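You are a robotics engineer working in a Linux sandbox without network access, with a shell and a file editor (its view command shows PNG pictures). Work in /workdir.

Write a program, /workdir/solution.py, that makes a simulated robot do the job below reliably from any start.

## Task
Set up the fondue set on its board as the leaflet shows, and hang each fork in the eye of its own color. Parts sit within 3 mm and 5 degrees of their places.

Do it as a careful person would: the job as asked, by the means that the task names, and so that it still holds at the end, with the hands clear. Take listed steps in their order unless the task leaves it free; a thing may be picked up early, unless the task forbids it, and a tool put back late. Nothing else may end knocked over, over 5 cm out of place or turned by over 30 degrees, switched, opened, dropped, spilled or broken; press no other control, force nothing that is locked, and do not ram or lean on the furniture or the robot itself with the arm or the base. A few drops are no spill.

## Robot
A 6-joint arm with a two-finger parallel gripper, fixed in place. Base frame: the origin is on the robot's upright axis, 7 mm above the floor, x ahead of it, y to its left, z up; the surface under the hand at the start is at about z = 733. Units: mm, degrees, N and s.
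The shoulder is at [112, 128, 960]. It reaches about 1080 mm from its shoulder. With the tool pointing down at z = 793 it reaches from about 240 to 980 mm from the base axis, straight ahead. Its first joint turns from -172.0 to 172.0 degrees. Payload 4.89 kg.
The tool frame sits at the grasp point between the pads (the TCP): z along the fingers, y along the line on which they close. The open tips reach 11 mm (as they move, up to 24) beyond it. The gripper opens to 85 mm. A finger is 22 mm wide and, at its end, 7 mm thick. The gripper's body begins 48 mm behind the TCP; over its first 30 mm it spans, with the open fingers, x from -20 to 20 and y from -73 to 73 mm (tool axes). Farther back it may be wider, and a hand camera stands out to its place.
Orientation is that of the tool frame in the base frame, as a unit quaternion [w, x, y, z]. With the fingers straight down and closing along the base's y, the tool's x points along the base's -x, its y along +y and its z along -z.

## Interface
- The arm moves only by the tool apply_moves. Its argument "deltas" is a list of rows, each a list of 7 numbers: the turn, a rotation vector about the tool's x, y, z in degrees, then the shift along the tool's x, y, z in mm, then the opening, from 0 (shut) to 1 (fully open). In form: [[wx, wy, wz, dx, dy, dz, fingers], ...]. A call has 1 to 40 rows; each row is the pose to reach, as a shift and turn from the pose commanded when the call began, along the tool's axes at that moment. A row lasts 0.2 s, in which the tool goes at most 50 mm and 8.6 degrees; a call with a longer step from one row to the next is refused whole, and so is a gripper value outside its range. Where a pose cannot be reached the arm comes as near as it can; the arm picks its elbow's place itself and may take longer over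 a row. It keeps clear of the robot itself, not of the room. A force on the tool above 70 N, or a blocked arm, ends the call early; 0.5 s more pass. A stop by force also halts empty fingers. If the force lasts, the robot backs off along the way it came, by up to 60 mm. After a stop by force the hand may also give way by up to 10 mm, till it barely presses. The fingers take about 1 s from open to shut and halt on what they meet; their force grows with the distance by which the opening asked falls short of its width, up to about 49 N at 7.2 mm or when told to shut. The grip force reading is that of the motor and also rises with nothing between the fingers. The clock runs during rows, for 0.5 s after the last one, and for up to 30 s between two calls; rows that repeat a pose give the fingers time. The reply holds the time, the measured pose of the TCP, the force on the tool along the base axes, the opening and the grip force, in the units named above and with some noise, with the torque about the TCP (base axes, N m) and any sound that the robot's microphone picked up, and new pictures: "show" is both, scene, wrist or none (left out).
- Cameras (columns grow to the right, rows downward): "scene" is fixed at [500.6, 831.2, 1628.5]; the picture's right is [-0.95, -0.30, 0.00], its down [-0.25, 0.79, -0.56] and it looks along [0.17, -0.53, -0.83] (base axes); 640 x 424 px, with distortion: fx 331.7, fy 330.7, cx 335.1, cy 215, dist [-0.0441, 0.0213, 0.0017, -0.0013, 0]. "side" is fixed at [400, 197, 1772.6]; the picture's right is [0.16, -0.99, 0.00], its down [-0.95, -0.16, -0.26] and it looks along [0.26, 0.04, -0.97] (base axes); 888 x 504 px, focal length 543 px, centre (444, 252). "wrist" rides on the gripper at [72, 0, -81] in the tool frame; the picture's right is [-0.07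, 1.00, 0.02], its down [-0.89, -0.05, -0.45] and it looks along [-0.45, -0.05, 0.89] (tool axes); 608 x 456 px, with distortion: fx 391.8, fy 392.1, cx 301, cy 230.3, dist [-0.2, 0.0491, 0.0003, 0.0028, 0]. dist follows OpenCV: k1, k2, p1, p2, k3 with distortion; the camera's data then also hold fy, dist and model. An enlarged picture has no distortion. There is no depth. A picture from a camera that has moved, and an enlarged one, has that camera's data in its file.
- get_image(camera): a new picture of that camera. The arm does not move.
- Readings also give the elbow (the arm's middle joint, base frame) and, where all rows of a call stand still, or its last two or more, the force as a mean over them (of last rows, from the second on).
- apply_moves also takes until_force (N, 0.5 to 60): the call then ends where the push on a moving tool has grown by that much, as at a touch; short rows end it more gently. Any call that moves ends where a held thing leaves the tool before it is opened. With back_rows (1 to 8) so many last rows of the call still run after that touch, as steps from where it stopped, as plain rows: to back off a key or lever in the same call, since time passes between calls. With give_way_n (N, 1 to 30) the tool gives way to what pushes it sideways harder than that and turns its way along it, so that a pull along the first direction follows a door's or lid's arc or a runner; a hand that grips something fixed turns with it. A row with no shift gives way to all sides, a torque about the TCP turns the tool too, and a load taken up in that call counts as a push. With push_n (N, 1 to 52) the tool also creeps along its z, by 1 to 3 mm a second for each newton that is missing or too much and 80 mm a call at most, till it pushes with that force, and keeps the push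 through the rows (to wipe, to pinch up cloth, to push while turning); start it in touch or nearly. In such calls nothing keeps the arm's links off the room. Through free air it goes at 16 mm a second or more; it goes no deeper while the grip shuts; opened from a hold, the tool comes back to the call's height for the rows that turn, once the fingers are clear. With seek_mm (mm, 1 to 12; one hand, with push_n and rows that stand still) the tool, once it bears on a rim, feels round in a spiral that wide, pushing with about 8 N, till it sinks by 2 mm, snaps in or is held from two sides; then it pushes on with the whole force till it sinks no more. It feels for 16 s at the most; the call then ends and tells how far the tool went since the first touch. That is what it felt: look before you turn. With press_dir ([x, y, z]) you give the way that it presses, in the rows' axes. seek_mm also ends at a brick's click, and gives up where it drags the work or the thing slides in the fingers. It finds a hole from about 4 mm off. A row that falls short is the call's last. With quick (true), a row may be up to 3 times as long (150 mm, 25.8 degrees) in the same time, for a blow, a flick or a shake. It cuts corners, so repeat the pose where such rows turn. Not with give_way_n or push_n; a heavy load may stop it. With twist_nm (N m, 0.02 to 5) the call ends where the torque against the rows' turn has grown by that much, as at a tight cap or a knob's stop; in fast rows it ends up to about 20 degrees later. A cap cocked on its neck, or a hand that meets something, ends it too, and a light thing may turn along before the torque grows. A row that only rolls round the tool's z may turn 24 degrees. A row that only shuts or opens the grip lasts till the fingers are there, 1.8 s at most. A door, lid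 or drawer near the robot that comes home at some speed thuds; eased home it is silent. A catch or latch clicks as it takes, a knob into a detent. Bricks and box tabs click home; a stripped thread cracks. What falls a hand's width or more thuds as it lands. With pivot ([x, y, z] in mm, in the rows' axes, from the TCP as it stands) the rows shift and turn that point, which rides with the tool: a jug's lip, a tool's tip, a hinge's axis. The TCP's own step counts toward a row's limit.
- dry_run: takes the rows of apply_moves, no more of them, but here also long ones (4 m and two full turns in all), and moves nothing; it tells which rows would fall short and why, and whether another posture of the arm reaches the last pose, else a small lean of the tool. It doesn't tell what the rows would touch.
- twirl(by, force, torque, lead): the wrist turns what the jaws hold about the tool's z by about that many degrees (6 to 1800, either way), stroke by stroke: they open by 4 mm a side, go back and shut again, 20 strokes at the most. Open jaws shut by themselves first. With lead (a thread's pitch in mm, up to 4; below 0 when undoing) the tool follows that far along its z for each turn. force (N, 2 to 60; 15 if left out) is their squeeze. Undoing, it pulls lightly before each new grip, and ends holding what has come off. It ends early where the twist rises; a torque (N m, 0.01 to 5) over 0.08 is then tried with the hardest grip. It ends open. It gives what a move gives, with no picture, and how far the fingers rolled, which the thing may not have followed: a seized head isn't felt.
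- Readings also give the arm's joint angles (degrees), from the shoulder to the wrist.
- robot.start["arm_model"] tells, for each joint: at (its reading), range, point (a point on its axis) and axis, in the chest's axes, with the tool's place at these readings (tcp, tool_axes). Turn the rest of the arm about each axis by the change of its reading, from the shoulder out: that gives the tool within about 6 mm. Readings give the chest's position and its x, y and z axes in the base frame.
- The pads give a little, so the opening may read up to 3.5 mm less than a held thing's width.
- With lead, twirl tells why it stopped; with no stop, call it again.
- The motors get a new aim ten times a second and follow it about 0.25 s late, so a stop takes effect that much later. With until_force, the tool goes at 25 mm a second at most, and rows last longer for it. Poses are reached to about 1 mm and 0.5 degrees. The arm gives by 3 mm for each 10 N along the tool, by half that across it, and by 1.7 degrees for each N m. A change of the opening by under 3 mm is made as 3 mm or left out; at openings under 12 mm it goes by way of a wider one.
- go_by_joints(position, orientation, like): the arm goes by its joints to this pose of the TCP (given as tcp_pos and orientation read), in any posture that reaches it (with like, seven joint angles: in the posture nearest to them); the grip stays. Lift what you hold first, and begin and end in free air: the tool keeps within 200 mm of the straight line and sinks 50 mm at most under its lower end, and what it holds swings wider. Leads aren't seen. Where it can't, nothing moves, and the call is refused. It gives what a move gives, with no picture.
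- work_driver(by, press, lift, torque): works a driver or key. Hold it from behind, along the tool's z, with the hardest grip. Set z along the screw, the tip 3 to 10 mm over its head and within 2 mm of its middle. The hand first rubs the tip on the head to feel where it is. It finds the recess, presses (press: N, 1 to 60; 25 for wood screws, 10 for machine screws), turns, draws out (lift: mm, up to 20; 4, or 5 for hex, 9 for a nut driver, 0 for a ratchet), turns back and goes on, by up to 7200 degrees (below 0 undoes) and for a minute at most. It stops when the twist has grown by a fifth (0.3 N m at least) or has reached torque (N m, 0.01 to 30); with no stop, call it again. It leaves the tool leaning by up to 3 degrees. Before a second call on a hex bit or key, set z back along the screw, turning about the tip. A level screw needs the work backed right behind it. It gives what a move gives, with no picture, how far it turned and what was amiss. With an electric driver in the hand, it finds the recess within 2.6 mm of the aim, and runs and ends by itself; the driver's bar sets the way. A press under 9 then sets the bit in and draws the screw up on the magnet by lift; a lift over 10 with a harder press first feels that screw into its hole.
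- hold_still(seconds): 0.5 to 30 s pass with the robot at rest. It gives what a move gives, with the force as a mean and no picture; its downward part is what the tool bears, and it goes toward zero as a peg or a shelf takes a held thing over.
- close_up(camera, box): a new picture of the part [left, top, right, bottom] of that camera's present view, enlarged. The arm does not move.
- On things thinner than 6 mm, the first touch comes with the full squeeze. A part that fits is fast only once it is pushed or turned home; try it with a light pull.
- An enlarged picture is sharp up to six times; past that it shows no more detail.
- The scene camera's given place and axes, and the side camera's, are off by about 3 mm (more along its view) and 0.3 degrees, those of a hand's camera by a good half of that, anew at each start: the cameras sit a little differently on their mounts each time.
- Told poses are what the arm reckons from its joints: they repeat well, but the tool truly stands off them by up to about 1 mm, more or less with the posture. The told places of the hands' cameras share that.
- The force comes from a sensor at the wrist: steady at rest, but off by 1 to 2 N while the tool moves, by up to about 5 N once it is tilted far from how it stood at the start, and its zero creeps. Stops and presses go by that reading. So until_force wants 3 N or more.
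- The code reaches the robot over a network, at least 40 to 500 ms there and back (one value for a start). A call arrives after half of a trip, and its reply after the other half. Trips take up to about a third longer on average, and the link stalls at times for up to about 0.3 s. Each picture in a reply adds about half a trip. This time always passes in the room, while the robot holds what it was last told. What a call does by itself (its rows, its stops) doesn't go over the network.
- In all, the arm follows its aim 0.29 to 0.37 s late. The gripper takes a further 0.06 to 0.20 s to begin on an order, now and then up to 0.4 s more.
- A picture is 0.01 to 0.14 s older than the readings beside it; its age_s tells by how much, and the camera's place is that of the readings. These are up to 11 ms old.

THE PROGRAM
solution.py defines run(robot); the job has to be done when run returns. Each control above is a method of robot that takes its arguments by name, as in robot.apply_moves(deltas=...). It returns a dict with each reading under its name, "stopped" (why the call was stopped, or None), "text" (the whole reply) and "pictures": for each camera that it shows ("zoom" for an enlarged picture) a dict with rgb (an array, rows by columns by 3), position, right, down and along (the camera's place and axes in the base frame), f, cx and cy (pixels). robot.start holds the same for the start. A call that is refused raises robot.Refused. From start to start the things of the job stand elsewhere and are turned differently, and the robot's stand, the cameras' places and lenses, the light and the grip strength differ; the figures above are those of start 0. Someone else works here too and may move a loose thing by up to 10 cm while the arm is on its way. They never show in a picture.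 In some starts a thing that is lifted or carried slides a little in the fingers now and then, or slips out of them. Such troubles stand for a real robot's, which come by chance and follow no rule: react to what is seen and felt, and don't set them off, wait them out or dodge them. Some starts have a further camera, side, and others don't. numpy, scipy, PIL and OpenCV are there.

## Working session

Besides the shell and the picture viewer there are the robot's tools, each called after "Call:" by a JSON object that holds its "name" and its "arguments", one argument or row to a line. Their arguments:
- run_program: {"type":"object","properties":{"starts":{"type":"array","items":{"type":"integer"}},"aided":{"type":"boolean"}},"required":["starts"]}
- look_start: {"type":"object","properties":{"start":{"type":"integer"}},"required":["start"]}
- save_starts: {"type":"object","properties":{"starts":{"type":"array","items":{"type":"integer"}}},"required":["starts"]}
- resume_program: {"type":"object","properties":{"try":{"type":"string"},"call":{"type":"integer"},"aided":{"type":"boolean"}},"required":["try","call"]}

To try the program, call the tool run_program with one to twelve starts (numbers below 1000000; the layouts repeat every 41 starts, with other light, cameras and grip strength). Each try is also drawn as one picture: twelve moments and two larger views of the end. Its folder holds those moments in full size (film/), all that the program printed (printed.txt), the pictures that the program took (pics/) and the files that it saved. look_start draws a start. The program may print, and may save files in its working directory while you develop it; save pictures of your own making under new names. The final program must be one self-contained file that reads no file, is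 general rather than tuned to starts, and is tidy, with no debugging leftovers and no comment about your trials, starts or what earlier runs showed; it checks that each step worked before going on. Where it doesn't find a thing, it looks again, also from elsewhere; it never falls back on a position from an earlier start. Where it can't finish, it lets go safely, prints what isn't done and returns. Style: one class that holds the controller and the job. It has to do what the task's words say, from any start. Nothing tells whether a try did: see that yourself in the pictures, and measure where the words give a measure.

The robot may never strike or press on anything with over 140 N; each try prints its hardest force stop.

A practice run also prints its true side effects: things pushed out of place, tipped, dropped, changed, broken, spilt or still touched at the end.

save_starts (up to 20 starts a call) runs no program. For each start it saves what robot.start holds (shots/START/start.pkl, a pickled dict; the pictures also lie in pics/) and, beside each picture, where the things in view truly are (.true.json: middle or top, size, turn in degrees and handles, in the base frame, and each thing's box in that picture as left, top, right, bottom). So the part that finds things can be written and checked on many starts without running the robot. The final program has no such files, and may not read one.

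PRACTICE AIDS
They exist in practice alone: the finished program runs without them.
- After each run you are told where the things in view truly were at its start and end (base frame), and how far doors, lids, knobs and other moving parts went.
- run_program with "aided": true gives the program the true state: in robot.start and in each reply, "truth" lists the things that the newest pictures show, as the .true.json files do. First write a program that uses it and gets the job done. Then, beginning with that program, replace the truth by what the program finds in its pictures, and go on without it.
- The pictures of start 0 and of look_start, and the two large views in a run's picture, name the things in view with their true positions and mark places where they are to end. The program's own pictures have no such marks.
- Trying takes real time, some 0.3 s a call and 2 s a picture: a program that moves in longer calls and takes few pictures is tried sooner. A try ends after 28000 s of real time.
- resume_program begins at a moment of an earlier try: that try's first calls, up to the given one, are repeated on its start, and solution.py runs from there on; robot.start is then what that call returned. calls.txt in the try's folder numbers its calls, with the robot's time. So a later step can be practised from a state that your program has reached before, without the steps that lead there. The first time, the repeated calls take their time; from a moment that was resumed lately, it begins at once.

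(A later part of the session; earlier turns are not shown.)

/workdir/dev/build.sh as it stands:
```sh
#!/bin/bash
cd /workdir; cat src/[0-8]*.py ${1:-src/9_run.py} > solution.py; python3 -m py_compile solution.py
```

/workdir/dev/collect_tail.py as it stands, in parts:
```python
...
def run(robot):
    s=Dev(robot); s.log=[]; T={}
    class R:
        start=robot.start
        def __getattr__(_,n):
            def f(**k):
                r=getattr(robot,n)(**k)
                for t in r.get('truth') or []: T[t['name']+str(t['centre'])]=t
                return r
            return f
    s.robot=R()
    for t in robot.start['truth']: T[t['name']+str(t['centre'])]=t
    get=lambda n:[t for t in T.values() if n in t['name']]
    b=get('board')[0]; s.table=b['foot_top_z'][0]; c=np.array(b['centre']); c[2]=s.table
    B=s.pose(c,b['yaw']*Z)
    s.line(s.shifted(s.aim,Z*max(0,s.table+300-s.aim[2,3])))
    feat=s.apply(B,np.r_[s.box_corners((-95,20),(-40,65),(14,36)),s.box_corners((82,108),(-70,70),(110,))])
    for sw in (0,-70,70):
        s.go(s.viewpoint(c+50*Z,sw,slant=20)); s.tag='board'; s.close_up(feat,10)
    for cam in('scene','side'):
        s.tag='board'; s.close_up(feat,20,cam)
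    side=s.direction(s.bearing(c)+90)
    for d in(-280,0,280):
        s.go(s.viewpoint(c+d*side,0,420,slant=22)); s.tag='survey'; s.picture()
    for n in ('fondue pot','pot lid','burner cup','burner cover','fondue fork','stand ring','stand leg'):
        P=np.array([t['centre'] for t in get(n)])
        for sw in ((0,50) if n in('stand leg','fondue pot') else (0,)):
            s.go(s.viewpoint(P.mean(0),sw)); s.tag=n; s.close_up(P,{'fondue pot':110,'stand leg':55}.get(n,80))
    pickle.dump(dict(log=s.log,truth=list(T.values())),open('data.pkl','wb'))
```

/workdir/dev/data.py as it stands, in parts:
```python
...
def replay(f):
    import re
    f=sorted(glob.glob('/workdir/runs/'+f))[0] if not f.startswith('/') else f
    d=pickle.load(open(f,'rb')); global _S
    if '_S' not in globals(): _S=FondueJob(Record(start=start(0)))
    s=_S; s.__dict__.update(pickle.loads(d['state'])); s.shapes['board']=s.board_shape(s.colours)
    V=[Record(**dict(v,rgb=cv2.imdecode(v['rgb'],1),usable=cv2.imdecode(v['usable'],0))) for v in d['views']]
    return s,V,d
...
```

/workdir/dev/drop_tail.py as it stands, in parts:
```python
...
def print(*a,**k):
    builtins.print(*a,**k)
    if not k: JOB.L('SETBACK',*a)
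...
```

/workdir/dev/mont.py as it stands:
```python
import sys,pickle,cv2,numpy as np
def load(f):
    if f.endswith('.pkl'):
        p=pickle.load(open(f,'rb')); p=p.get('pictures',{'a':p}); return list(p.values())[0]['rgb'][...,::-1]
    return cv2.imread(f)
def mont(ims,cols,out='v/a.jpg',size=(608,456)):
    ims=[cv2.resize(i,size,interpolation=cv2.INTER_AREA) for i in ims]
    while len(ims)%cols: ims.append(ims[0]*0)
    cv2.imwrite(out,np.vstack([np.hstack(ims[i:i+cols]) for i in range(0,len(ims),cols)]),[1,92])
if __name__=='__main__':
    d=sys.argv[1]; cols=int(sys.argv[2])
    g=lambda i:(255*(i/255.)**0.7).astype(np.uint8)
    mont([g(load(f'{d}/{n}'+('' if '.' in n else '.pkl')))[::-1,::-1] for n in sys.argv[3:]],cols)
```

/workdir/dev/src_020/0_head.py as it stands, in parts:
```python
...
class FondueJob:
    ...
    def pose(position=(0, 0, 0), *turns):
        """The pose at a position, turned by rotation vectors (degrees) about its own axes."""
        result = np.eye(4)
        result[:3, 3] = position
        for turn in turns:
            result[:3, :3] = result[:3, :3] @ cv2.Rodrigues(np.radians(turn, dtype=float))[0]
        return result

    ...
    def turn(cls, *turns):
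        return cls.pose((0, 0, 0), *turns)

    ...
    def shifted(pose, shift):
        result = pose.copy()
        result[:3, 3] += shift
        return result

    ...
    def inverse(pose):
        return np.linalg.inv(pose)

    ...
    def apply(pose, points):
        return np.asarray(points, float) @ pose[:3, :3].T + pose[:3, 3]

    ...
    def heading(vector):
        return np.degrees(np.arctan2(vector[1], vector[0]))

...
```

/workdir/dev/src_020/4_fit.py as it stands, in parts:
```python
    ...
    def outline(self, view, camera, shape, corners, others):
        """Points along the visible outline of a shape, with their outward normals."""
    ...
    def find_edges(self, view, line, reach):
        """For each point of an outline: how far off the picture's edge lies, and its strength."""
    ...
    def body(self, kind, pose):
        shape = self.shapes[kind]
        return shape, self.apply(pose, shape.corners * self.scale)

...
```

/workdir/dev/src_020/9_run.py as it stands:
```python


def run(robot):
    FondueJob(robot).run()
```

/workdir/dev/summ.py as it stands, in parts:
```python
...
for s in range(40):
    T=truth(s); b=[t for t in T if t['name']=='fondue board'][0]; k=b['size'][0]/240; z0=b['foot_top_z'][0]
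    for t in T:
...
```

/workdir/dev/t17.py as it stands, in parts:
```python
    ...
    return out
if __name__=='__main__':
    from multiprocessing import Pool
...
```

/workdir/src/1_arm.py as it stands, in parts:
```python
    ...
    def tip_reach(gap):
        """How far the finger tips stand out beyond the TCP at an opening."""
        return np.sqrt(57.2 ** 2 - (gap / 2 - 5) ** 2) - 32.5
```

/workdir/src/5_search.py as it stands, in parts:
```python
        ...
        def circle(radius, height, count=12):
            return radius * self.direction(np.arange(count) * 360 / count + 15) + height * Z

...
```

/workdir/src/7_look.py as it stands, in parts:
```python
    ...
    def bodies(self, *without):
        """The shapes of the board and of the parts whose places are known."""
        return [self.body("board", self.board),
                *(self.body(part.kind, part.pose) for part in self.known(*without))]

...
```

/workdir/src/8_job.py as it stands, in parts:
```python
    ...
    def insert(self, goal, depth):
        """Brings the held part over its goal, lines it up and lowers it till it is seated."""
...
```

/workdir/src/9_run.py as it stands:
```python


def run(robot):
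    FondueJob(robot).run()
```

View /workdir/v/a.jpg

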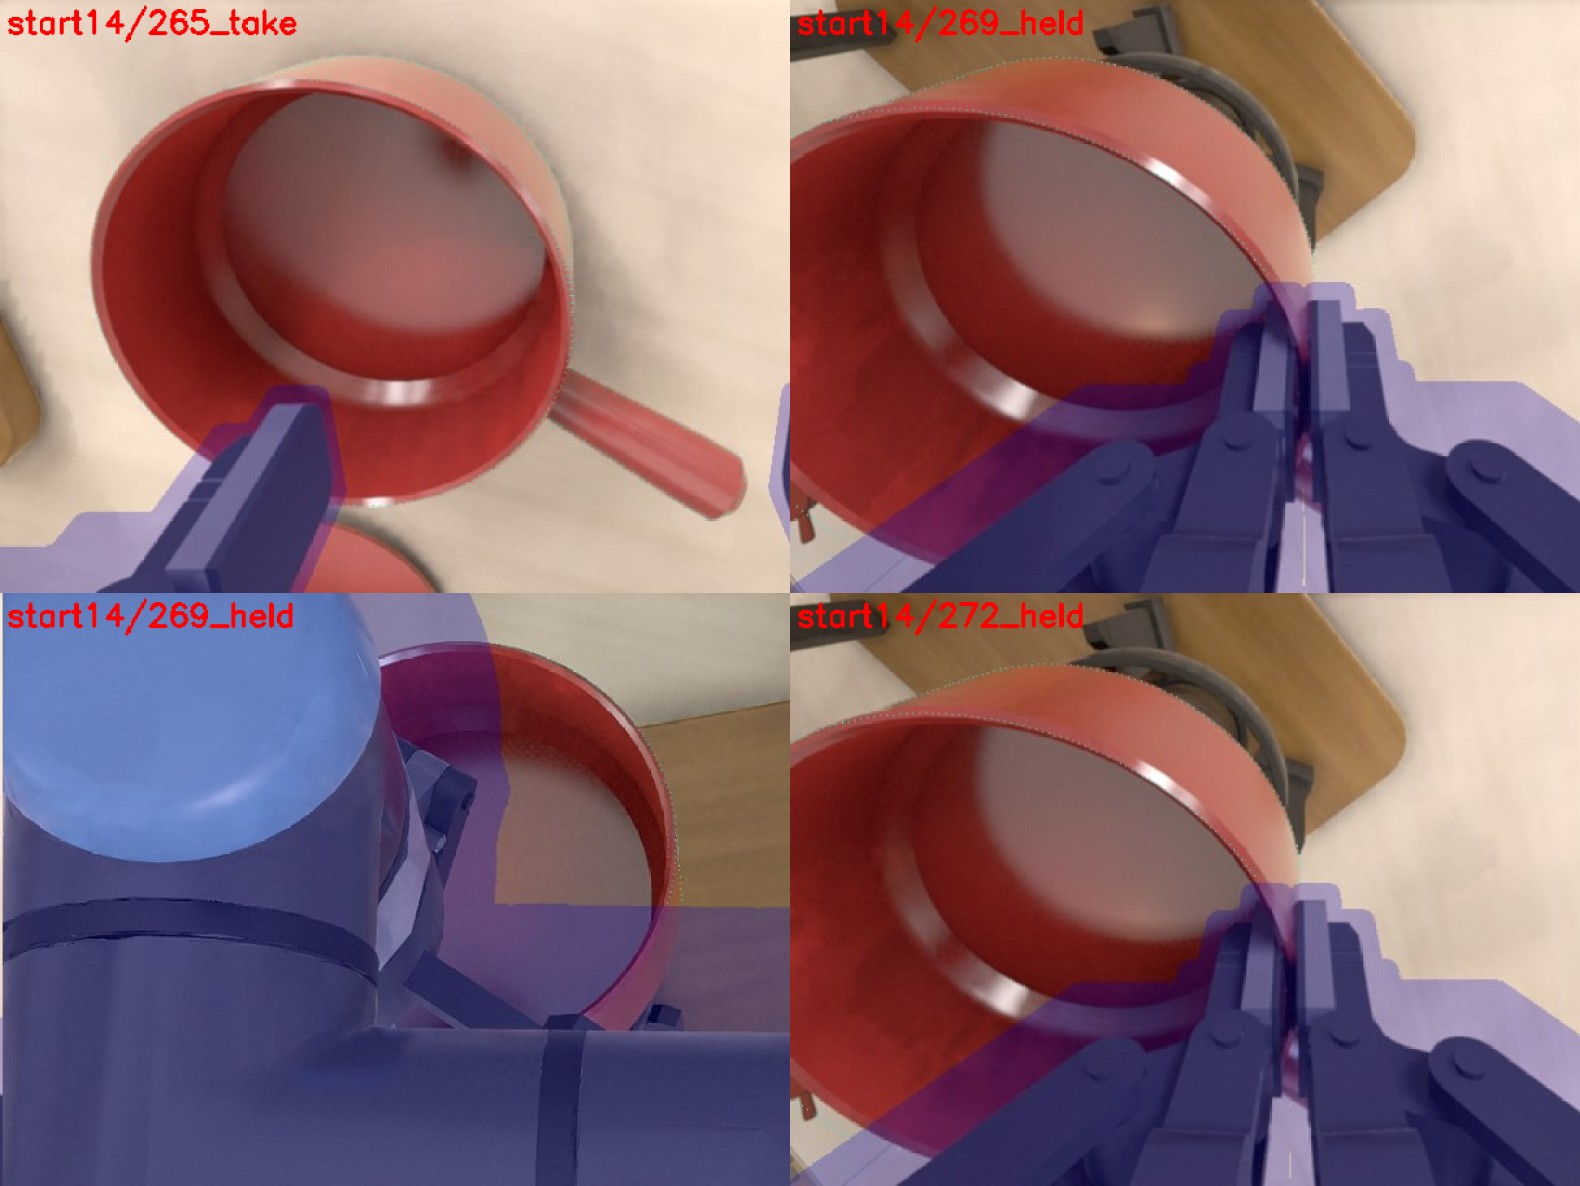

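```bash
cd /workdir && cat src/2_cam.py src/3_shapes.py src/4_fit.py; cat dev/data.py
```

```text
    # ------------------------------------------------------------------ cameras

    @staticmethod
    def camera_pose(picture):
        result = np.eye(4)
        axes = np.array([picture[key] for key in ("right", "down", "along")], float)
        result[:3, :3] = Rotation.from_matrix(axes.T).as_matrix()
        result[:3, 3] = picture["position"]
        return result

    @staticmethod
    def lens(picture):
        return np.array([[picture["f"], 0, picture["cx"]],
                         [0, picture.get("fy", picture["f"]), picture["cy"]], [0, 0, 1.0]])

    def view_of(self, camera, picture):
        """A picture freed of distortion, with its camera and the pixels that the robot hides."""
        rgb, lens = np.ascontiguousarray(picture["rgb"], np.uint8), self.lens(picture)
        usable = np.ones(rgb.shape[:2], np.uint8)
        if picture.get("dist") is not None:
            maps = cv2.initUndistortRectifyMap(lens, np.array(picture["dist"], float), None, lens,
                                               rgb.shape[1::-1], cv2.CV_32FC1)
            rgb = cv2.remap(rgb, *maps, cv2.INTER_CUBIC)
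            usable = cv2.remap(usable, *maps, cv2.INTER_NEAREST)
        told = self.camera_pose(picture)
        tool = told @ self.inverse(self.mount) if camera == "wrist" else self.tool
        view = Record(camera=camera, rgb=rgb, lens=lens, told=told, tool=tool, usable=usable,
                      pose=told @ self.trim[camera], maps={})
        self.mask_robot(view)
        return view

    def picture(self, camera="wrist"):
        return self.view_of(camera, self.robot.get_image(camera=camera)["pictures"][camera])

    def close_up(self, points, margin, camera="wrist"):
        """An enlarged view that holds the points and a margin (mm) around them."""
        picture = self.robot.start["pictures"][camera]
        place = self.tool @ self.mount if camera == "wrist" else self.camera_pose(picture)
        local = self.apply(self.inverse(place @ self.trim[camera]), np.reshape(points, (-1, 3)))
        depth = np.maximum(local[:, 2:], 20)
        rays = np.c_[np.clip(local[:, :2] / depth, -1.1, 1.1), np.ones(len(local))]
        pixels = cv2.projectPoints(rays, np.zeros(3), np.zeros(3), self.lens(picture),
                                   np.array(picture.get("dist", np.zeros(5)), float))[0][:, 0]
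        size = np.array(picture["rgb"].shape[1::-1], float)
        border = margin * picture["f"] / depth
        low = np.clip((pixels - border).min(0), 0, size)
        high = np.clip((pixels + border).max(0), 0, size)
        half = size / 2 * np.clip(np.max((high - low) / size), 1 / 6, 1)
        if half[0] > 0.43 * size[0]:
            return self.picture(camera)
        middle = np.clip((low + high) / 2, half, size - half)
        reply = self.robot.close_up(camera=camera, box=np.r_[middle - half, middle + half].tolist())
        return self.view_of(camera, reply["pictures"]["zoom"])

    @staticmethod
    def project(view, points, pose=None):
        pose = view.pose if pose is None else pose
        local = (np.asarray(points, float) - pose[:3, 3]) @ pose[:3, :3]
        flat = local[..., :2] / np.maximum(local[..., 2:], 5)
        return flat * view.lens[[0, 1], [0, 1]] + view.lens[:2, 2]

    @staticmethod
    def pixel_size(view, point):
        return abs((point - view.pose[:3, 3]) @ view.pose[:3, 2]) / view.lens[0, 0]

    @staticmethod
    def sample(image, pixels):
        """The image's values at the pixels, and zero outside it."""
        flat = np.asarray(pixels, np.float32).reshape(-1, 2)
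        grid = np.pad(flat, ((0, 512 - len(flat) % 512), (0, 0))).reshape(-1, 512, 2)
        values = cv2.remap(image, grid, None, cv2.INTER_LINEAR).reshape(-1, *image.shape[2:])
        return values[:len(flat)].reshape(np.shape(pixels)[:-1] + image.shape[2:])

    @staticmethod
    def box_corners(*spans):
        return np.array(list(itertools.product(*spans)), float)

    def finger_blocks(self, gap):
        """Convex blocks round the pads, fingers, links and palm, as corners in the tool's frame."""
        tip, inner = self.tip_reach(gap), gap / 2
        knuckle = self.box_corners((-19, 19), (inner, inner + 32), (tip - 56, tip - 42))
        blocks = [self.box_corners((-11, 11), (inner, inner + 7.5), (tip - 38, tip)),
                  self.box_corners((-8, 8), (inner + 7, inner + 15), (tip - 38, tip - 6.5)),
                  self.box_corners((-19, 19), (inner, inner + 15), (tip - 56, tip - 37)),
                  np.r_[knuckle, self.box_corners((-19, 19), (6, 63 + gap / 8), (-62, -88))]]
        palm = self.box_corners((-19, 19), (-30, 30), (-88, -48))
        return [block * (1, side, 1) for block in blocks for side in (1, -1)] + [palm]

    def tip_height(self, pose, gap):
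        return self.apply(pose, np.concatenate(self.finger_blocks(gap)))[:, 2].min()

    def mask_robot(self, view):
        blocks = [self.apply(view.tool, block) for block in self.finger_blocks(self.gap)]
        hidden = np.zeros_like(view.usable)
        for block in blocks:
            hull = cv2.convexHull(self.project(view, block).round().astype(np.int32))
            cv2.fillConvexPoly(hidden, hull, 1)
            cv2.polylines(hidden, [hull], True, 1,
                          int(min(3 / self.pixel_size(view, view.tool[:3, 3]), 80)) + 2)
        if view.camera != "wrist":
            chain = np.r_[self.skeleton(self.angles)[1],
                          self.apply(view.tool, [-105 * Z, self.mount[:3, 3] - 15 * Z])]
            for a, b, radius in zip(chain, chain[1:], (75, 75, 60, 62, 62, 48, 30)):
                for point in np.linspace(a, b, 12):
                    if (point - view.pose[:3, 3]) @ view.pose[:3, 2] > 100:
                        cv2.circle(hidden, self.project(view, point).astype(int).tolist(),
                                   int(radius / self.pixel_size(view, point)), 1, -1)
        view.usable[hidden > 0] = 0

    def viewpoint(self, target, swing, height, slant):
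        """A pose, so high over the table, from which the hand's camera sees the target."""
        points = self.obstacles()
        for turn, tilt in itertools.product((swing, 0.7 * swing, 0.4 * swing, 0, -25, 25),
                                            range(0, 45, 5)):
            heading = self.bearing(target) + turn
            pose = self.hand_pose((0, 0, self.table + height), heading, tilt)
            eye = self.apply(pose, self.mount[:3, 3])
            back = (eye[2] - target[2]) * np.tan(np.radians(tilt + slant))
            pose[:2, 3] = (target - back * self.direction(heading) - eye)[:2]
            if (self.joints(pose, bend=25) is not None
                    and min(self.room(pose, self.FULL_GAP, points)) > 15):
                return pose
        heading = self.bearing(target)
        spot = self.arm.base + 550 * self.direction(heading + swing / 6)
        return self.hand_pose((*spot[:2], self.table + 380), heading, 30)

    # ------------------------------------------------------------------ shapes

    HUES = {"red": (358, 24, 0.22), "yellow": (46, 17, 0.42), "green": (125, 55, 0.27),
            "blue": (222, 40, 0.2), "wood": (24, 22, 0.3)}    # hue, its spread, least saturation
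    TONES = (None, "dark", "steel", "vivid", *HUES)

    @classmethod
    def loft(cls, rings, tone, creases=()):
        """A surface of quads through rings of corners; creases are rings that show as lines."""
        count, around = np.shape(rings)[:2]
        index = np.arange(count * around).reshape(count, around)
        onward = np.roll(index, -1, 1)
        faces = np.stack([index[:-1], onward[:-1], onward[1:], index[1:]], -1).reshape(-1, 4)
        level = np.stack([index[1:-1], onward[1:-1], index[1:-1], index[:-2]], -1).reshape(-1, 4)
        upright = np.stack([onward[:-1], onward[1:], index[:-1], onward[:-1]], -1).reshape(-1, 4)
        return Record(corners=np.reshape(rings, (-1, 3)), faces=faces, edges=np.r_[level, upright],
                      tones=np.full(len(faces), cls.TONES.index(tone)),
                      creases=np.r_[np.isin(level[:, 0] // around, creases),
                                    np.zeros(len(upright), bool)])

    @classmethod
    def lathe(cls, profile, tone, at=np.eye(4), sides=48, creases=()):
        """A round body from its (radius, height) profile."""
        circle = cls.direction(np.arange(sides) * 360 / sides)
        return cls.loft([cls.apply(at, r * circle + z * Z) for r, z in profile], tone, creases)

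    @classmethod
    def block(cls, profile, tone, at=np.eye(4)):
        """A square body from its (half length, half width, height) profile."""
        square = np.array([(1, 1, 1), (-1, 1, 1), (-1, -1, 1), (1, -1, 1)])
        profile = [(0, 0, profile[0][2]), *profile, (0, 0, profile[-1][2])]
        return cls.loft([cls.apply(at, square * ring) for ring in profile], tone)

    @staticmethod
    def joined(*pieces):
        corners = np.cumsum([0] + [len(piece.corners) for piece in pieces])
        faces = np.cumsum([0] + [len(piece.faces) for piece in pieces])
        return Record(
            corners=np.concatenate([piece.corners for piece in pieces]),
            faces=np.concatenate([piece.faces + c for piece, c in zip(pieces, corners)]),
            edges=np.concatenate([piece.edges + (c, c, f, f)
                                  for piece, c, f in zip(pieces, corners, faces)]),
            tones=np.concatenate([piece.tones for piece in pieces]),
            creases=np.concatenate([piece.creases for piece in pieces]))

    COLOURS = ("blue", "green", "yellow", "red")
    SEAT = np.array([-40.0, 0, 0])          # the burner's axis, on the board
    SOCKETS = (90, 210, 330)                # directions of the legs' sockets from that axis
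    EYES = [np.array([98.0, y, 116]) for y in (54, 18, -18, -54)]

    @classmethod
    def socket(cls, angle, height):
        return cls.pose(cls.SEAT + 52 * cls.direction(angle) + height * Z, angle * Z)

    @classmethod
    def board_shape(cls, eye_colours):
        seat = [(29, 16), (32, 16), (32, 22.3), (28.8, 22.3), (27.75, 20.8), (27.75, 16), (29, 16)]
        eye = [(8, -10), (13, -10), (13, 0), (6.5, 0), (5.2, -1.3), (5.2, -10), (8, -10)]
        return cls.joined(
            cls.lathe(seat, "dark", cls.pose(cls.SEAT)),
            *(cls.block([(15.35, 6.38, z) for z in (16, 26, 36)], "dark", cls.socket(angle, 0))
              for angle in cls.SOCKETS),
            *(cls.lathe(eye, colour, cls.pose(place), 24)
              for colour, place in zip(eye_colours, cls.EYES)),
            *(cls.block([(7.8, 3.8, z) for z in range(16, 117, 20)], "dark", cls.pose((98, y, 0)))
              for y in (-73, 73)))

    @classmethod
    def fork_shape(cls, colour):
        """A fork with its handle up; the origin is at the handle's shoulder."""
        shaft = [(0, -71), (1.45, -71), (1.45, -15), (4, -7), (4, 0), (0, 0)]
        tine = [(0, -93), (0.5, -93), (0.8, -76), (0, -76)]
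        return cls.joined(
            cls.block([(6.5, 6.5, 0), (6.5, 6.5, 27), (6.5, 6.5, 54), (4.5, 4.5, 57)], colour),
            cls.lathe(shaft, "steel", sides=12),
            *(cls.lathe(tine, "steel", cls.pose(x * X), 6) for x in (-2.6, 2.6)))

    @classmethod
    def leg_shape(cls):
        horn = [[(12, 2.9, z), (x, 2.9, z), (x, -2.9, z), (12, -2.9, z)]
                for x, z in ((2.8, 71.5), (2.8, 75), (6.2, 80))] + [[(9, 0, 80)] * 4]
        plate = [(11, 2, 0)] + [(12, 2.9, z) for z in np.linspace(1.5, 71.5, 8)]
        return cls.joined(cls.block(plate, "dark"), cls.loft(horn, "dark"),
                          cls.loft(np.multiply(horn, (-1, -1, 1)), "dark"))

    @classmethod
    def pads_shape(cls):
        """The rubber faces of the open fingers, in the tool's frame."""
        profile = [(half, 0.65, z) for half, z in ((11.2, -26.4), (11.2, -9), (11.2, 8.5),
                                                   (10.3, 10.6), (8.2, 11.45))]
        return cls.joined(*(cls.block(profile, "dark", cls.pose(y * Y)) for y in (43.65, -43.65)))

    @classmethod
    def all_shapes(cls):
        cup = [(0, 0), (25, 0), (27, 2), (27, 28), (25.2, 28), (24, 26.8), (24, 3), (0, 3)]
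        cover = [(0, 0), (21.8, 0), (23.3, 3), (23.3, 7), (27, 7), (27, 15.5), (25.5, 17), (7.5, 17)]
        spot = [(0, 17), (7.5, 17), (7.5, 17.1), (0, 17.1)]
        ring = [(52, 0), (53, 0), (54, 1.5), (54, 16), (51.2, 16), (50, 14.5), (50, 1.5), (51, 0),
                (52, 0)]
        bowl = [(0, 0), (47, 0), (49.3, 5), (55, 5), (60, 14), (60.5, 60.5), (59.6, 62),
                (57.7, 62), (56.5, 60), (56, 12), (0, 10)]
        handle = cls.lathe([(0, 0), (7.8, 0), (10.5, 61.3), (7, 65), (0, 65)], "red",
                           cls.pose((60, 0, 44), 82 * Y), 16)
        lid = [(0, 0), (54, 0), (56.3, 7), (62, 7), (62, 9.5), (30, 15.5), (0, 17)]
        knob = [(0, 17), (7, 17), (7, 22.5), (12.9, 26.5), (12.9, 36.5), (10, 39), (0, 39)]
        sheet = cls.turn(60 * X)
        return {
            "board": cls.board_shape(["vivid"] * 4),
            "leaflet": cls.joined(
                cls.block([(46, 33, 0), (46, 33, 0.1)], "dark", sheet @ cls.pose((103, 48, 0))),
                cls.lathe([(0, 0), (18, 0), (18, 0.1), (0, 0.1)], "red",
                          sheet @ cls.pose((-106, 72, 0)), 16)),
            "cup": cls.lathe(cup, "steel", creases=(3, 5)),
            "cover": cls.joined(cls.lathe(cover, "dark"), cls.lathe(spot, "steel", sides=24)),
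            "ring": cls.lathe(ring, "dark"),
            "pot": cls.joined(cls.lathe(bowl, "red", creases=(5,)), handle),
            "handle": handle,
            "lid": cls.joined(cls.lathe(lid, "red"), cls.lathe(knob, "dark", sides=24)),
            "leg": cls.leg_shape(),
            "pads": cls.pads_shape(),
            "slot": cls.joined(*(cls.block([(18, 5, 0), (18, 5, 17)], "wood", cls.pose(y * Y))
                                 for y in (-8.5, 8.5))),
            **{f"{colour} fork": cls.fork_shape(colour) for colour in cls.COLOURS}}

    # ------------------------------------------------------------------ fitting shapes to views

    def tone_map(self, view, tone):
        """How well each pixel of a view matches a tone, from 0 to 1."""
        if tone not in view.maps:
            smooth = cv2.GaussianBlur(view.rgb.astype(np.float32), (0, 0), 0.8)
            hue, saturation, value = cv2.split(cv2.cvtColor(smooth, cv2.COLOR_RGB2HSV))
            level = max(float(np.percentile(value[::4, ::4], 65)), 40)
            if tone == "rgb":
                result = smooth / level
            elif tone == "vivid":
                result = np.max([self.tone_map(view, colour) for colour in self.COLOURS], 0)
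            elif tone == "edge":
                slope = np.linalg.norm(np.gradient(smooth / level, axis=(0, 1)), axis=(0, 3))
                width = int(2 * view.lens[0, 0] / abs(view.pose[2, 3] - self.table)) | 1
                result = np.clip(cv2.dilate(slope, np.ones((width, width))) / 0.05 - 0.3, 0, 1)
            elif tone in ("black", "dark", "light"):
                if tone == "dark":              # on wood, the parts stand out by being dull
                    value = value * (1 + saturation)
                    level = max(float(np.percentile(value[::4, ::4], 65)), 40)
                around = cv2.blur(cv2.dilate(cv2.blur(value, (5, 5)), np.ones((61, 61))), (61, 61))
                share = value / np.clip(around, 0.6 * level, 1.1 * level)
                none, full = {"black": (0.55, 0.38), "dark": (0.75, 0.5), "light": (0.55, 0.8)}[tone]
                result = (np.clip((share - none) / (full - none), 0, 1)
                          * np.clip((0.55 - saturation) / 0.2, 0, 1))
            else:
                middle, width, least = self.HUES[tone]
                result = (np.clip(3 - 3 * np.abs(self.wrapped(hue - middle)) / width, 0, 1)
                          * np.clip((saturation - least) / 0.15, 0, 1)
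                          * np.clip((value * saturation / level - 0.08) / 0.08, 0, 1))
            view.maps[tone] = result.astype(np.float32)
        return view.maps[tone]

    def paint(self, view, camera, bodies):
        """A picture of the bodies, given as (shape, corners), with a number for each tone."""
        polygons, depths, tones = [], [], []
        size = np.array(view.usable.shape[::-1])
        for shape, corners in bodies:
            flat = self.project(view, corners, camera)[shape.faces]
            local = self.apply(self.inverse(camera), corners)[shape.faces]
            shown = (self.facing(flat) & (local[..., 2].min(1) > 10)
                     & np.all((flat.max(1) > 0) & (flat.min(1) < size), 1))
            polygons.extend((flat[shown] * 16).round().astype(np.int32))
            depths.extend(np.linalg.norm(local[shown].mean(1), axis=1))
            tones.extend(shape.tones[shown].tolist())
        labels = np.zeros(view.usable.shape, np.uint8)
        for i in np.argsort(depths)[::-1]:
            cv2.fillConvexPoly(labels, polygons[i], tones[i], cv2.LINE_8, 4)
        return labels

    @staticmethod
    def facing(quads):
        a, b = quads[:, 2] - quads[:, 0], quads[:, 3] - quads[:, 1]
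        return a[:, 0] * b[:, 1] - a[:, 1] * b[:, 0] < -1e-6

    def outline(self, view, camera, shape, corners, others):
        """Points along the visible outline of a shape, with their outward normals."""
        flat = self.project(view, corners, camera)
        front = self.facing(flat[shape.faces])
        left, right = front[shape.edges[:, 2]], front[shape.edges[:, 3]]
        chosen = (left != right) | (shape.creases & left)
        ends = np.where(left[:, None], shape.edges[:, :2], shape.edges[:, 1::-1])[chosen]
        spans = flat[ends[:, 1]] - flat[ends[:, 0]]
        lengths = np.minimum(np.linalg.norm(spans, axis=1), 2000)
        total = np.cumsum(lengths)
        spacing = np.clip(lengths.sum() / 300, 1.5, 5)
        marks = np.arange(spacing / 2, lengths.sum() - 1e-3, spacing)
        edge = np.searchsorted(total, marks)
        share = (1 - (total[edge] - marks) / lengths[edge])[:, None]
        ends = ends[edge]
        points = corners[ends[:, 0]] * (1 - share) + corners[ends[:, 1]] * share
        pixels = self.project(view, points, camera)
        normals = spans[edge, ::-1] * (-1, 1) / np.linalg.norm(spans[edge], axis=1, keepdims=True)
        tones = shape.tones[shape.edges[chosen, 2]][edge]
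        labels = self.paint(view, camera, [(shape, corners), *others])
        keep = self.sample(labels, (pixels - 1.2 * normals).round()) == tones
        for offset in (2, 3.5):
            keep &= (shape.creases[chosen][edge]
                     | (self.sample(labels, (pixels + offset * normals).round()) != tones))
        if self.board is not None:
            keep &= ~self.behind_board(camera[:3, 3], points)
        for offset in (-4, 4):
            keep &= self.sample(view.usable, (pixels + offset * normals).round()) > 0
        return Record(ends=ends[keep], share=share[keep], pixels=pixels[keep],
                      normals=normals[keep], tones=tones[keep], spacing=spacing)

    def behind_board(self, eye, points):
        """Which points the board's edge hides from an eye."""
        depths = self.table + 16 * self.scale - points[:, 2:]
        crossings = points + (eye - points) * depths / (eye[2] - points[:, 2:])
        return (depths[:, 0] > 5) & self.on_board(crossings)

    def find_edges(self, view, line, reach):
        """For each point of an outline: how far off the picture's edge lies, and its strength."""
        steps = np.arange(-int(reach) - 4, int(reach) + 5)
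        spots = line.pixels[:, None] + steps[:, None] * line.normals[:, None]
        along = line.normals[:, None, ::-1] * (1.2, -1.2)
        colours = sum(self.sample(self.tone_map(view, "rgb"), spots + side * along)
                      for side in (-1, 0, 1)) / 3
        slope = np.gradient(colours, axis=1)
        strength = np.linalg.norm(slope, axis=2)
        weight = np.ones_like(strength)
        for index in np.unique(line.tones):
            rows, tone = line.tones == index, self.TONES[index]
            if tone == "dark":
                strength[rows] = np.maximum(np.gradient(colours[rows].max(2), axis=1), 0) * 1.5
            elif tone != "steel":
                match = self.sample(self.tone_map(view, tone), spots[rows])
                weight[rows] = np.clip(0.1 + np.roll(match, 2, 1)
                                       - 0.7 * np.roll(match, -3, 1), 0.02, 1)
        usable = ndimage.minimum_filter1d(self.sample(view.usable, spots.round()), 7, axis=1)
        before, after = np.roll(strength, 1, 1), np.roll(strength, -1, 1)
        peaks = (strength >= before) & (strength > after) & (np.abs(steps) <= reach) & (usable > 0)
        rated = strength * weight * peaks
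        best = np.arange(len(spots)), np.argmax(np.sqrt(rated) * np.exp(-(steps / reach) ** 2), 1)
        curve = np.maximum(2 * strength[best] - before[best] - after[best], 1e-6)
        fraction = np.clip((after[best] - before[best]) / (2 * curve), -0.5, 0.5)
        return steps[best[1]] + fraction, rated[best]

    def adjust(self, views, shape, model, spread, reaches, others=()):
        """Finds the numbers with which a model's outline lies on the edges in the views.

        The model turns the numbers into the shape's corners and the cameras' poses. The numbers
        are expected within spread of zero, and edges are sought over the reaches (mm) in turn.
        """
        spread = np.asarray(spread, float)
        basis = np.diag(spread)[spread > 0]
        state, normal = np.zeros(len(basis)), np.eye(len(basis))
        nothing = Record(values=0 * spread, doubt=spread, support=0.0, supports=[0.0] * len(views),
                         seen=[0.0] * len(views))

        def offsets(state):
            corners, cameras = model(state @ basis)
            return np.concatenate([
                np.sum((self.project(view, corners[line.ends[:, 0]] * (1 - line.share)
                                     + corners[line.ends[:, 1]] * line.share, camera)
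                        - line.pixels) * line.normals, 1)
                for view, camera, line in zip(views, cameras, lines)])

        for reach in reaches:
            corners, cameras = model(state @ basis)
            lines = [self.outline(view, camera, shape, corners, others)
                     for view, camera in zip(views, cameras)]
            counts = [len(line.pixels) for line in lines]
            if sum(counts) < 12:
                return nothing
            sizes = [max(self.pixel_size(view, corners.mean(0)), 0.04) for view in views]
            found, strength = np.concatenate(
                [self.find_edges(view, line, np.clip(reach / size, 2.5, 60))
                 for view, line, size in zip(views, lines, sizes) if len(line.pixels)], axis=1)
            size = np.repeat(sizes, counts)
            trust = (np.clip(strength / 0.05 - 0.1, 0, 1)       # a view's points err together
                     * np.minimum(30 / np.repeat(counts, counts), 1))
            probe = offsets(state)
            slopes = np.stack([offsets(state + 1e-3 * unit) - probe
                               for unit in np.eye(len(state))], 1) / 1e-3
            change = np.zeros_like(state)
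            for slack in (1, 0.6, 0.4, 0.3, 0.25):
                misfit = found - slopes @ change
                weight = trust / (1 + (misfit / np.maximum(slack * reach / size, 0.7)) ** 2) ** 2
                weighted = slopes.T * weight / (1 + 0.15 / size) ** 2
                normal = weighted @ slopes + np.eye(len(state))
                change = np.linalg.solve(normal, weighted @ found - state)
            state = state + change
        good = (np.abs(found - slopes @ change) < 0.8 + 0.3 / size) & (strength > 0.02)
        return Record(values=state @ basis, support=good.mean(),
                      doubt=np.sqrt(np.diag(np.linalg.inv(normal))) @ basis,
                      supports=[part.mean() if len(part) else 0.0
                                for part in np.split(good, np.cumsum(counts)[:-1])],
                      seen=[len(line.pixels) * line.spacing * size
                            for line, size in zip(lines, sizes)])

    def body(self, kind, pose):
        shape = self.shapes[kind]
        return shape, self.apply(pose, shape.corners * self.scale)

    def fit(self, views, kind, pose, spread, reaches, others=(), axes=None):
        """Refines a part's pose by shifts and turns, within spread, along the given axes."""
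        if axes is None:
            axes = self.pose(pose[:3, 3])
        local = self.inverse(axes) @ pose

        def moved(values):
            return axes @ self.pose(values[:3], values[3:]) @ local

        def model(values):
            return self.body(kind, moved(values))[1], [view.pose for view in views]

        result = self.adjust(views, self.shapes[kind], model, spread, reaches, others)
        result.pose = moved(result.values)
        return result

import sys,glob,pickle,time; sys.path[:0]=['/workdir','/workdir/dev']
from solution import *; from tr import start
from mont import mont
np.set_printoptions(suppress=True,precision=2,linewidth=200)
STARTS=[3,5,7,12,15,17,18,19,24,28,31,32]
def load(n,run='006'):
    d=pickle.load(open(glob.glob(f'/workdir/runs/{run}_start{n}/data.pkl')[0],'rb'))
    s=FondueJob(Record(start=start(n))); V={}
    for e in d['log']:
        p=dict(e['picture']); p['rgb']=cv2.imdecode(p['rgb'],1); s.tool,s.gap,s.angles=e['tool'],e['gap'],e['angles']
        V.setdefault(e['tag'].split()[-1],[]).append(s.view_of(e['camera'],p))
    return s,V,d['truth']
def show(v):
    o=v.rgb[...,::-1].copy(); o[v.usable==0]=o[v.usable==0]//2+np.uint8([60,0,0]); return o
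def overlay(s,v,shape,corners,cam=None,others=(),o=None):
    o=(255*(v.rgb[...,::-1]/255)**.75).astype(np.uint8).copy() if o is None else o
    L=s.outline(v,v.pose if cam is None else cam,shape,corners,others)
    for p in L.pixels.round().astype(int): o[p[1],p[0]]=(255,255,0); o[p[1],p[0]-1]=(255,255,0)
    return o
def calibrated(n):
    s,V,T=load(n); b=[t for t in T if 'board' in t['name']][0]
    r=s.spot_board(V['board'][0],b['centre'],60); r=s.fit_sized(V["board"][:3]+V["survey"],'board',r.pose,r.size,(8,8,8,2,.03),(10,6,4,2,1,.7),(2,.3))
    s.board,s.scale,s.table=r.pose,r.size,r.pose[2,3]
    for vs in V.values():
        for v in vs:
            if v.camera=='wrist': v.pose=v.pose@r.trim
    return s,V,T
def replay(f):
    import re
    f=sorted(glob.glob('/workdir/runs/'+f))[0] if not f.startswith('/') else f
    d=pickle.load(open(f,'rb')); global _S
    if '_S' not in globals(): _S=FondueJob(Record(start=start(0)))
    s=_S; s.__dict__.update(pickle.loads(d['state'])); s.shapes['board']=s.board_shape(s.colours)
    V=[Record(**dict(v,rgb=cv2.imdecode(v['rgb'],1),usable=cv2.imdecode(v['usable'],0))) for v in d['views']]
    return s,V,d
def crop(s,v,p,mm,img=None,size=120):
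    c=s.project(v,p); h=mm/s.pixel_size(v,np.array(p,float)); k=size/2/h
    return cv2.warpAffine(show(v) if img is None else img,np.array([[k,0,size/2-k*c[0]],[0,k,size/2-k*c[1]]]),(size,size),flags=cv2.INTER_CUBIC)
grey=lambda m: cv2.cvtColor((np.clip(m,0,1)*255).astype(np.uint8),cv2.COLOR_GRAY2BGR)
def topmap(s,pts=None,k=.45,marks=()):
    pts=s.obstacles() if pts is None else pts; o=np.full((int(1000*k),int(1400*k),3),255,np.uint8)
    uv=lambda p:(int((1000-p[1])*k),int((1300-p[0])*k))
    for p in pts[np.argsort(pts[:,2])]:
        c=cv2.applyColorMap(np.uint8([[min(255,max(0,p[2]-s.table))]]),cv2.COLORMAP_JET)[0,0].tolist(); cv2.circle(o,uv(p),1,c,-1)
    for p in marks: cv2.circle(o,uv(p),3,(0,0,0),1)
    return o
```

```bash
cd /workdir && export OMP_NUM_THREADS=1 OPENBLAS_NUM_THREADS=1 && dev/build.sh dev/off_tail.py && head -3 runs/022_start14/log.txt && cat > /tmp/b.py <<'E'
import sys; sys.path.insert(0,'/workdir/dev')
from data import *
for f in sorted(glob.glob('/workdir/runs/02[02]*/')):
    g=sorted(glob.glob(f+'*held_pot.pkl'))
    if not g: continue
    s,V,d=replay(g[0]); T={t['name']:t for t in d['truth']}
    print(f[-12:],'%.3f'%s.scale,[ (n[-5:],(np.array(T[n]['size'])/s.scale).round(1).tolist()) for n in ('fondue board','fondue pot')])
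E
python3 /tmp/b.py; for f in runs/02[02]*/log.txt; do echo $f; grep -A3 "plan pot" $f | grep held | head -1 | cut -c1-230; done
```

```text
#27 t44 c2 board err[ 0.4 -1.2 -0.4] tilt 0.0/0 yaw -70/-70 k 0.994 table 748.9 trim [-2.2  0.8 -3.1]
#29 t44 c21 survey missing [] leaflet 0.86 fixed ['side'] scenery 0 WRONG []
#29 t44 c23 borders [(177, -522), (-93, 367), (-3, 1044), (87, 580)] fences [372, 950] scenery 10820
020_start12/ 0.953 [('board', [249.6, 180.4, 116.4]), ('e pot', [187.8, 122.7, 62.9])]
020_start13/ 0.974 [('board', [249.6, 179.7, 116.1]), ('e pot', [186.9, 123.2, 62.7])]
020_start15/ 0.967 [('board', [250.3, 180.0, 115.8]), ('e pot', [187.2, 123.1, 63.1])]
020_start17/ 0.981 [('board', [250.7, 180.4, 116.2]), ('e pot', [187.5, 123.3, 63.2])]
020_start18/ 0.988 [('board', [249.9, 180.1, 116.3]), ('e pot', [187.2, 123.4, 62.7])]
020_start19/ 0.979 [('board', [250.4, 179.9, 116.5]), ('e pot', [187.0, 122.6, 63.4])]
020_start22/ 0.992 [('board', [250.0, 180.4, 115.9]), ('e pot', [187.5, 123.0, 63.5])]
020_start23/ 0.928 [('board', [249.9, 179.9, 116.4]), ('e pot', [187.5, 122.8, 63.6])]
/020_start3/ 0.965 [('board', [250.7, 180.2, 116.0]), ('e pot', [187.5, 123.3, 63.2])]
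/020_start6/ 0.991 [('board', [250.3, 179.7, 116.1]), ('e pot', [187.7, 123.1, 62.6])]
022_start14/ 0.994 [('board', [250.5, 180.0, 115.7]), ('e pot', [187.1, 122.7, 63.4])]
022_start16/ 0.937 [('board', [249.7, 180.4, 116.3]), ('e pot', [187.8, 122.7, 63.0])]
022_start20/ 0.953 [('board', [249.8, 179.5, 115.5]), ('e pot', [186.8, 122.8, 63.0])]
runs/020_start12/log.txt
#215 t455 c52   held slid 1.3 [82, 55, 48, 48, 48, 49, 46, 47, 48, 49, 38, 38, 48, 46, 44, 46, 46, 32, 39, 36, 33, 33, 28, 31, 0, -3, 8, 13, 31, 30] prior err[0.7 0.4 0.2] tilt 0.5/1 yaw -176/5 post err[ 0.4  0.1 -0.1] tilt 0.5/1 
runs/020_start13/log.txt
#213 t413 c56   held slid 13.9 [86, 5, 30, 32, 25, 27, 30, 23, 38, 33, 5, 27, 34, 30, 26, 26, 29, 26, 2, 4, 2, 24, 11, 19, 20, -7, -9, -3, -5, 0] prior err[-0.3  0.2  9.1] tilt 0.2/4 yaw 92/-84 post err[ 3.2 -2.  -0.8] tilt 4.1/4 
runs/020_start15/log.txt
#201 t449 c50   held slid 2.0 [85, 68, 62, 62, 62, 2] prior err[ 1.3  0.9 -1.6] tilt 0.6/1 yaw 126/-55 post err[ 1.   1.  -0.8] tilt 0.5/1 yaw 126/-55
runs/020_start17/log.txt
#205 t406 c50   held slid 1.7 [85, 69, 64, 66, 65, 12] prior err[-1.6  0.6 -1.8] tilt 0.3/1 yaw -2/177 post err[-1.7  0.  -1.4] tilt 0.5/1 yaw -3/177
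runs/020_start18/log.txt
#287 t612 c69   held slid 4.1 [85, 58, 58, 59, 53, 43, 56, 58, 58, 38, 59, 58, 44, 39, 51, 52, 57, 29, 55, 56, 58, 30, 39, 8, 7, 2, 15, 13, 42, 20] prior err[-0.3 -0.7  2.4] tilt 0.4/1 yaw 70/-110 post err[ 0.1 -0.6 -0.1] tilt 0.9
runs/020_start19/log.txt
#210 t487 c52   held slid 7.8 [78, 29, 43, 44, 42, 44, 40, 33, 33, 29, 41, 41, 40, 40, 29, 27, 28, 19, 21, 41, 36, 33, 9, 10, 12, 1, 4, 2, 11, 12] prior err[-1.3 -2.   5.7] tilt 0.1/1 yaw -66/117 post err[-1.2 -2.4 -0.6] tilt 1.3/
runs/020_start22/log.txt
#236 t498 c69   held slid 2.8 [82, 65, 78, 72, 70, 66] prior err[ 0.8 -0.7 -1. ] tilt 0.3/1 yaw 109/-70 post err[-0.2 -1.   0.5] tilt 0.7/1 yaw 109/-70
runs/020_start23/log.txt
#246 t521 c68   held slid 0.8 [81, 60, 50, 50, 52, 32, 47, 47, 50, 14, 43, 39, 51, 52, 43, 46, 37, 11, 36, 36, 34, 33, 10, 10, 15, 17, 10, 17, 22, 22] prior err[0.8 0.9 1.1] tilt 0.3/1 yaw -143/38 post err[0.7 0.8 0.6] tilt 0.4/1 
runs/020_start25/log.txt
runs/020_start26/log.txt
runs/020_start3/log.txt
#231 t543 c73   held slid 1.6 [85, 57, 47, 48, 49, 43, 45, 45, 49, 48, 45, 44, 47, 34, 43, 42, 22, 20, 36, 37, 42, 6, 19, 15, 13, 9, 10, 9, 6, -6] prior err[ 1.2 -1.  -0.3] tilt 0.2/2 yaw 90/-87 post err[ 2.1 -0.8 -0.3] tilt 0.1/2
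runs/020_start6/log.txt
#212 t434 c55   held slid 1.9 [79, 64, 64, 63, 62, 58, 62, 61, 61, 54, 62, 61, 60, 58, 60, 49, 45, 24, 61, 60, 59, 58, 47, 21, 10, 6, 15, 58, 58, 56] prior err[ 0.6 -0.8  1.9] tilt 0.3/1 yaw 101/-78 post err[ 0.1 -0.7  1. ] tilt 0
runs/022_start11/log.txt
runs/022_start14/log.txt
#269 t652 c98   held slid 6.2 [87, 44, 66, 49, 38, 37] prior err[ 0.1  0.1 -0.1] tilt 0.4/1 yaw 130/-51 post err[-0.9 -2.7  3.5] tilt 1.9/1 yaw 130/-51
runs/022_start16/log.txt
#292 t751 c98   held slid 3.8 [92, 53, 51, 54, 53, 52, 48, 52, 52, 49, 48, 46, 51, 51, 48, 50, 49, 32, 43, 47, 51, 43, 47, 4, 3, 1, 10, 30, 39, 40] prior err[0.6 1.6 2.2] tilt 0.2/1 yaw 105/-76 post err[-0.1 -0.   0.1] tilt 1.4/1 
runs/022_start20/log.txt
#317 t876 c112   held slid 2.9 [34, 42, 65, 60, 66, 63] prior err[2.2 1.  0.5] tilt 0.3/1 yaw -51/127 post err[-0.1  1.4  0.9] tilt 0.4/1 yaw -51/127
```

```bash
cd /workdir && export OMP_NUM_THREADS=1 OPENBLAS_NUM_THREADS=1 && cat > dev/t18.py <<'E'
# in-hand fits of the pot with variants
import sys; sys.path.insert(0,'/workdir/dev')
from data import *
kind=sys.argv[1]
C={'cup':(0,0,14),'cover':(0,0,8.7),'ring':(0,0,8),'pot':(32,0,31.5),'lid':(0,0,19.5),'leg':(0,0,40)}
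def meas(s,views,spread):
    part, before = s.held, s.tool @ s.grip
    others=s.bodies(part); pads = s.tool @ s.pose((s.tip_reach(s.gap) - 8) * Z)
    best = s.fit(views, part.kind, before, (0.5, 0.4, 0.6, 0.5, 0.5, 0.7), (2, 1, 0.7), others, pads)
    for swing, drop in itertools.product((0, -5, 5), (0, 4, 8, 13)):
        if best.support < (0.85 if swing == 0 else 0.65):
            start = s.shifted(pads @ s.turn(swing * Y) @ s.inverse(pads) @ before, -drop * Z)
            fit = s.fit(views, part.kind, start, spread, (6, 4, 2, 1, 0.7), others, pads)
            fit.support -= 0.12 + 0.003 * abs(swing)
            best = max(best, fit, key=lambda fit: fit.support)
    return best
if __name__=='__main__':
  for f in sorted(glob.glob('/workdir/runs/0[12]*/')):
    g=sorted(glob.glob(f+f'*held_{kind}.pkl'))
    if not g or f<'/workdir/runs/014': continue
    s,V,d=replay(g[0]); T=[t for t in d['truth'] if t['name'].endswith(kind)]
    def err(P):
        m=s.apply(P,np.array(C[kind])*s.scale); t=min(T,key=lambda t:np.linalg.norm(t['centre']-m)); return '%5.1f %5.1f %5.1f'%tuple((m-t['centre'])@s.tool[:3,:3])
    h=s.heading(s.grip[:,0])
    print(f[-12:],len(V),'h%4.0f side %2.0f'%(h,np.sign(s.grip[1,3])),'prior',err(s.tool@s.grip),*['| %2.0f %s'%(100*b.support,err(b.pose)) for b in (meas(s,V,sp) for sp in ((3,.4,4,1,3,1),(.5,.4,4,1,2,.7),(.3,.6,4,1,1.2,.5)))])
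E
timeout 550 python3 dev/t18.py pot
```

```text
/014_start0/ 3 h-135 side -1 prior  -0.6   0.2  -1.0 | 68   0.1  -0.4   0.7 | 62  -0.1   0.0   0.4 | 62  -0.2   0.2   0.1
/014_start1/ 3 h  60 side -1 prior   0.5  -0.9   0.2 | 71   0.5  -1.1  -0.6 | 69   0.6  -1.2  -0.7 | 62   0.6  -1.2  -0.8
/014_start4/ 3 h  90 side  1 prior   0.3   0.3  -0.9 | 75   0.2   0.4  -0.4 | 75   0.1   0.3  -0.4 | 75   0.1   0.3  -0.4
/015_start0/ 3 h-135 side -1 prior  -0.7   0.0  -0.8 | 66   0.3  -0.5   0.7 | 61   0.2   0.1  -0.0 | 60   0.1   0.2  -0.0
/015_start1/ 3 h  60 side -1 prior  -0.0  -0.5  -1.1 | 74   0.9  -0.2  -2.2 | 74   0.8  -0.3  -2.0 | 75   0.6  -0.3  -2.0
015_start24/ 3 h 105 side  1 prior  -1.3   0.3  -2.1 | 64   0.3   0.1  -0.5 | 60   0.1   0.1  -0.4 | 58  -0.2   0.8  -2.1
017_start22/ 3 h  90 side  1 prior   0.7  -1.3   1.4 | 65   0.3  -0.3   0.7 | 65   0.2  -0.9   0.8 | 65   0.2  -0.9   0.8
/017_start6/ 3 h  75 side  1 prior   0.7  -0.4  -2.2 | 68  -0.0  -0.5  -0.9 | 68  -0.0  -0.5  -0.9 | 68  -0.0  -0.5  -0.9
019_start10/ 2 h 120 side -1 prior   0.6   1.0   0.4 | 74   1.9   1.1  -0.9 | 74   1.5   1.0  -0.4 | 73   1.3   1.0   0.7
020_start12/ 3 h  15 side  1 prior  -0.8   0.2  -0.2 | 55  -0.4  -0.0   0.1 | 55  -0.4  -0.0   0.1 | 55  -0.4  -0.0   0.1
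020_start13/ 3 h  62 side -1 prior  -3.5   0.1  -8.4 | 38  -3.1  -0.2   2.3 | 33  -3.6   0.5  -0.7 | 29  -3.8   0.6  -0.9
020_start15/ 3 h  -0 side -1 prior   0.9   1.6   1.4 | 68   0.7   1.4   0.5 | 68   0.7   1.4   0.5 | 68   0.7   1.4   0.5
020_start17/ 3 h-132 side -1 prior   1.5   1.6   1.3 | 70   1.7   1.2   0.8 | 70   1.7   1.2   0.8 | 70   1.7   1.2   0.8
020_start18/ 3 h 120 side  1 prior   0.4  -0.6  -2.4 | 60   0.0  -0.8  -0.1 | 59   0.5  -0.6  -2.3 | 63  -0.2  -0.4   0.1
020_start19/ 2 h -30 side  1 prior   2.2   1.1  -5.7 | 45   2.5   0.9   0.6 | 45   2.8   1.4   1.2 | 45   2.7   1.6   1.4
020_start22/ 2 h  90 side  1 prior  -0.1  -0.9   1.1 | 78   0.2  -0.9  -0.7 | 71   0.4  -0.8  -0.9 | 70   0.4  -0.8  -0.9
020_start23/ 3 h  75 side  1 prior  -0.5  -1.0  -1.1 | 60  -0.4  -0.9  -0.6 | 60  -0.4  -0.9  -0.6 | 60  -0.4  -0.9  -0.6
/020_start3/ 3 h 105 side  1 prior  -0.9  -1.3   0.4 | 57  -1.8  -1.3   0.5 | 57  -1.8  -1.3   0.5 | 57  -1.8  -1.3   0.5
/020_start6/ 3 h  75 side  1 prior  -0.7  -0.7  -1.9 | 64  -0.1  -0.7  -1.0 | 64  -0.1  -0.7  -1.0 | 64  -0.1  -0.7  -1.0
022_start14/ 2 h 120 side -1 prior  -0.1  -0.0   0.1 | 67   2.8  -0.0  -3.4 | 61   1.8  -0.8  -1.4 | 49   1.0  -1.0   0.1
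022_start16/ 3 h -16 side -1 prior   0.9   0.6  -2.5 | 55  -0.1  -0.1  -0.1 | 54   0.4   0.2  -1.8 | 54   0.4   0.2  -1.8
022_start20/ 3 h-150 side -1 prior  -1.8   1.7  -0.5 | 67   0.6   1.3  -0.9 | 60   0.2   1.2   0.6 | 52  -0.4   1.4   0.6
```

```bash
cd /workdir && export OMP_NUM_THREADS=1 OPENBLAS_NUM_THREADS=1 && cat > /tmp/b.py <<'E'
import sys; sys.path.insert(0,'/workdir/dev')
from data import *
out=[]
for n in sys.argv[1:]:
    s,V,d=replay(n+'/*held_pot.pkl'); v=V[0]; P=s.tool@s.grip
    L=s.outline(v,v.pose,*s.body('pot',P),s.bodies(s.held)); f,st=s.find_edges(v,L,7)
    o=cv2.resize((255*(v.rgb[...,::-1]/255)**.75).astype(np.uint8),None,fx=2,fy=2,interpolation=cv2.INTER_CUBIC)
    for p,nn,ff,ss in zip(L.pixels,L.normals,f,st):
        cv2.circle(o,(p*2+.5).round().astype(int).tolist(),1,(255,255,0),-1)
        if ss>.02: cv2.circle(o,((p+nn*ff)*2+.5).round().astype(int).tolist(),1,(0,255,0),-1)
    out.append(o[:640])
cv2.imwrite('/workdir/v/a.jpg',np.vstack(out),[1,92])
E
python3 /tmp/b.py 022_start14 020_start12
```

```text
(no output)
```

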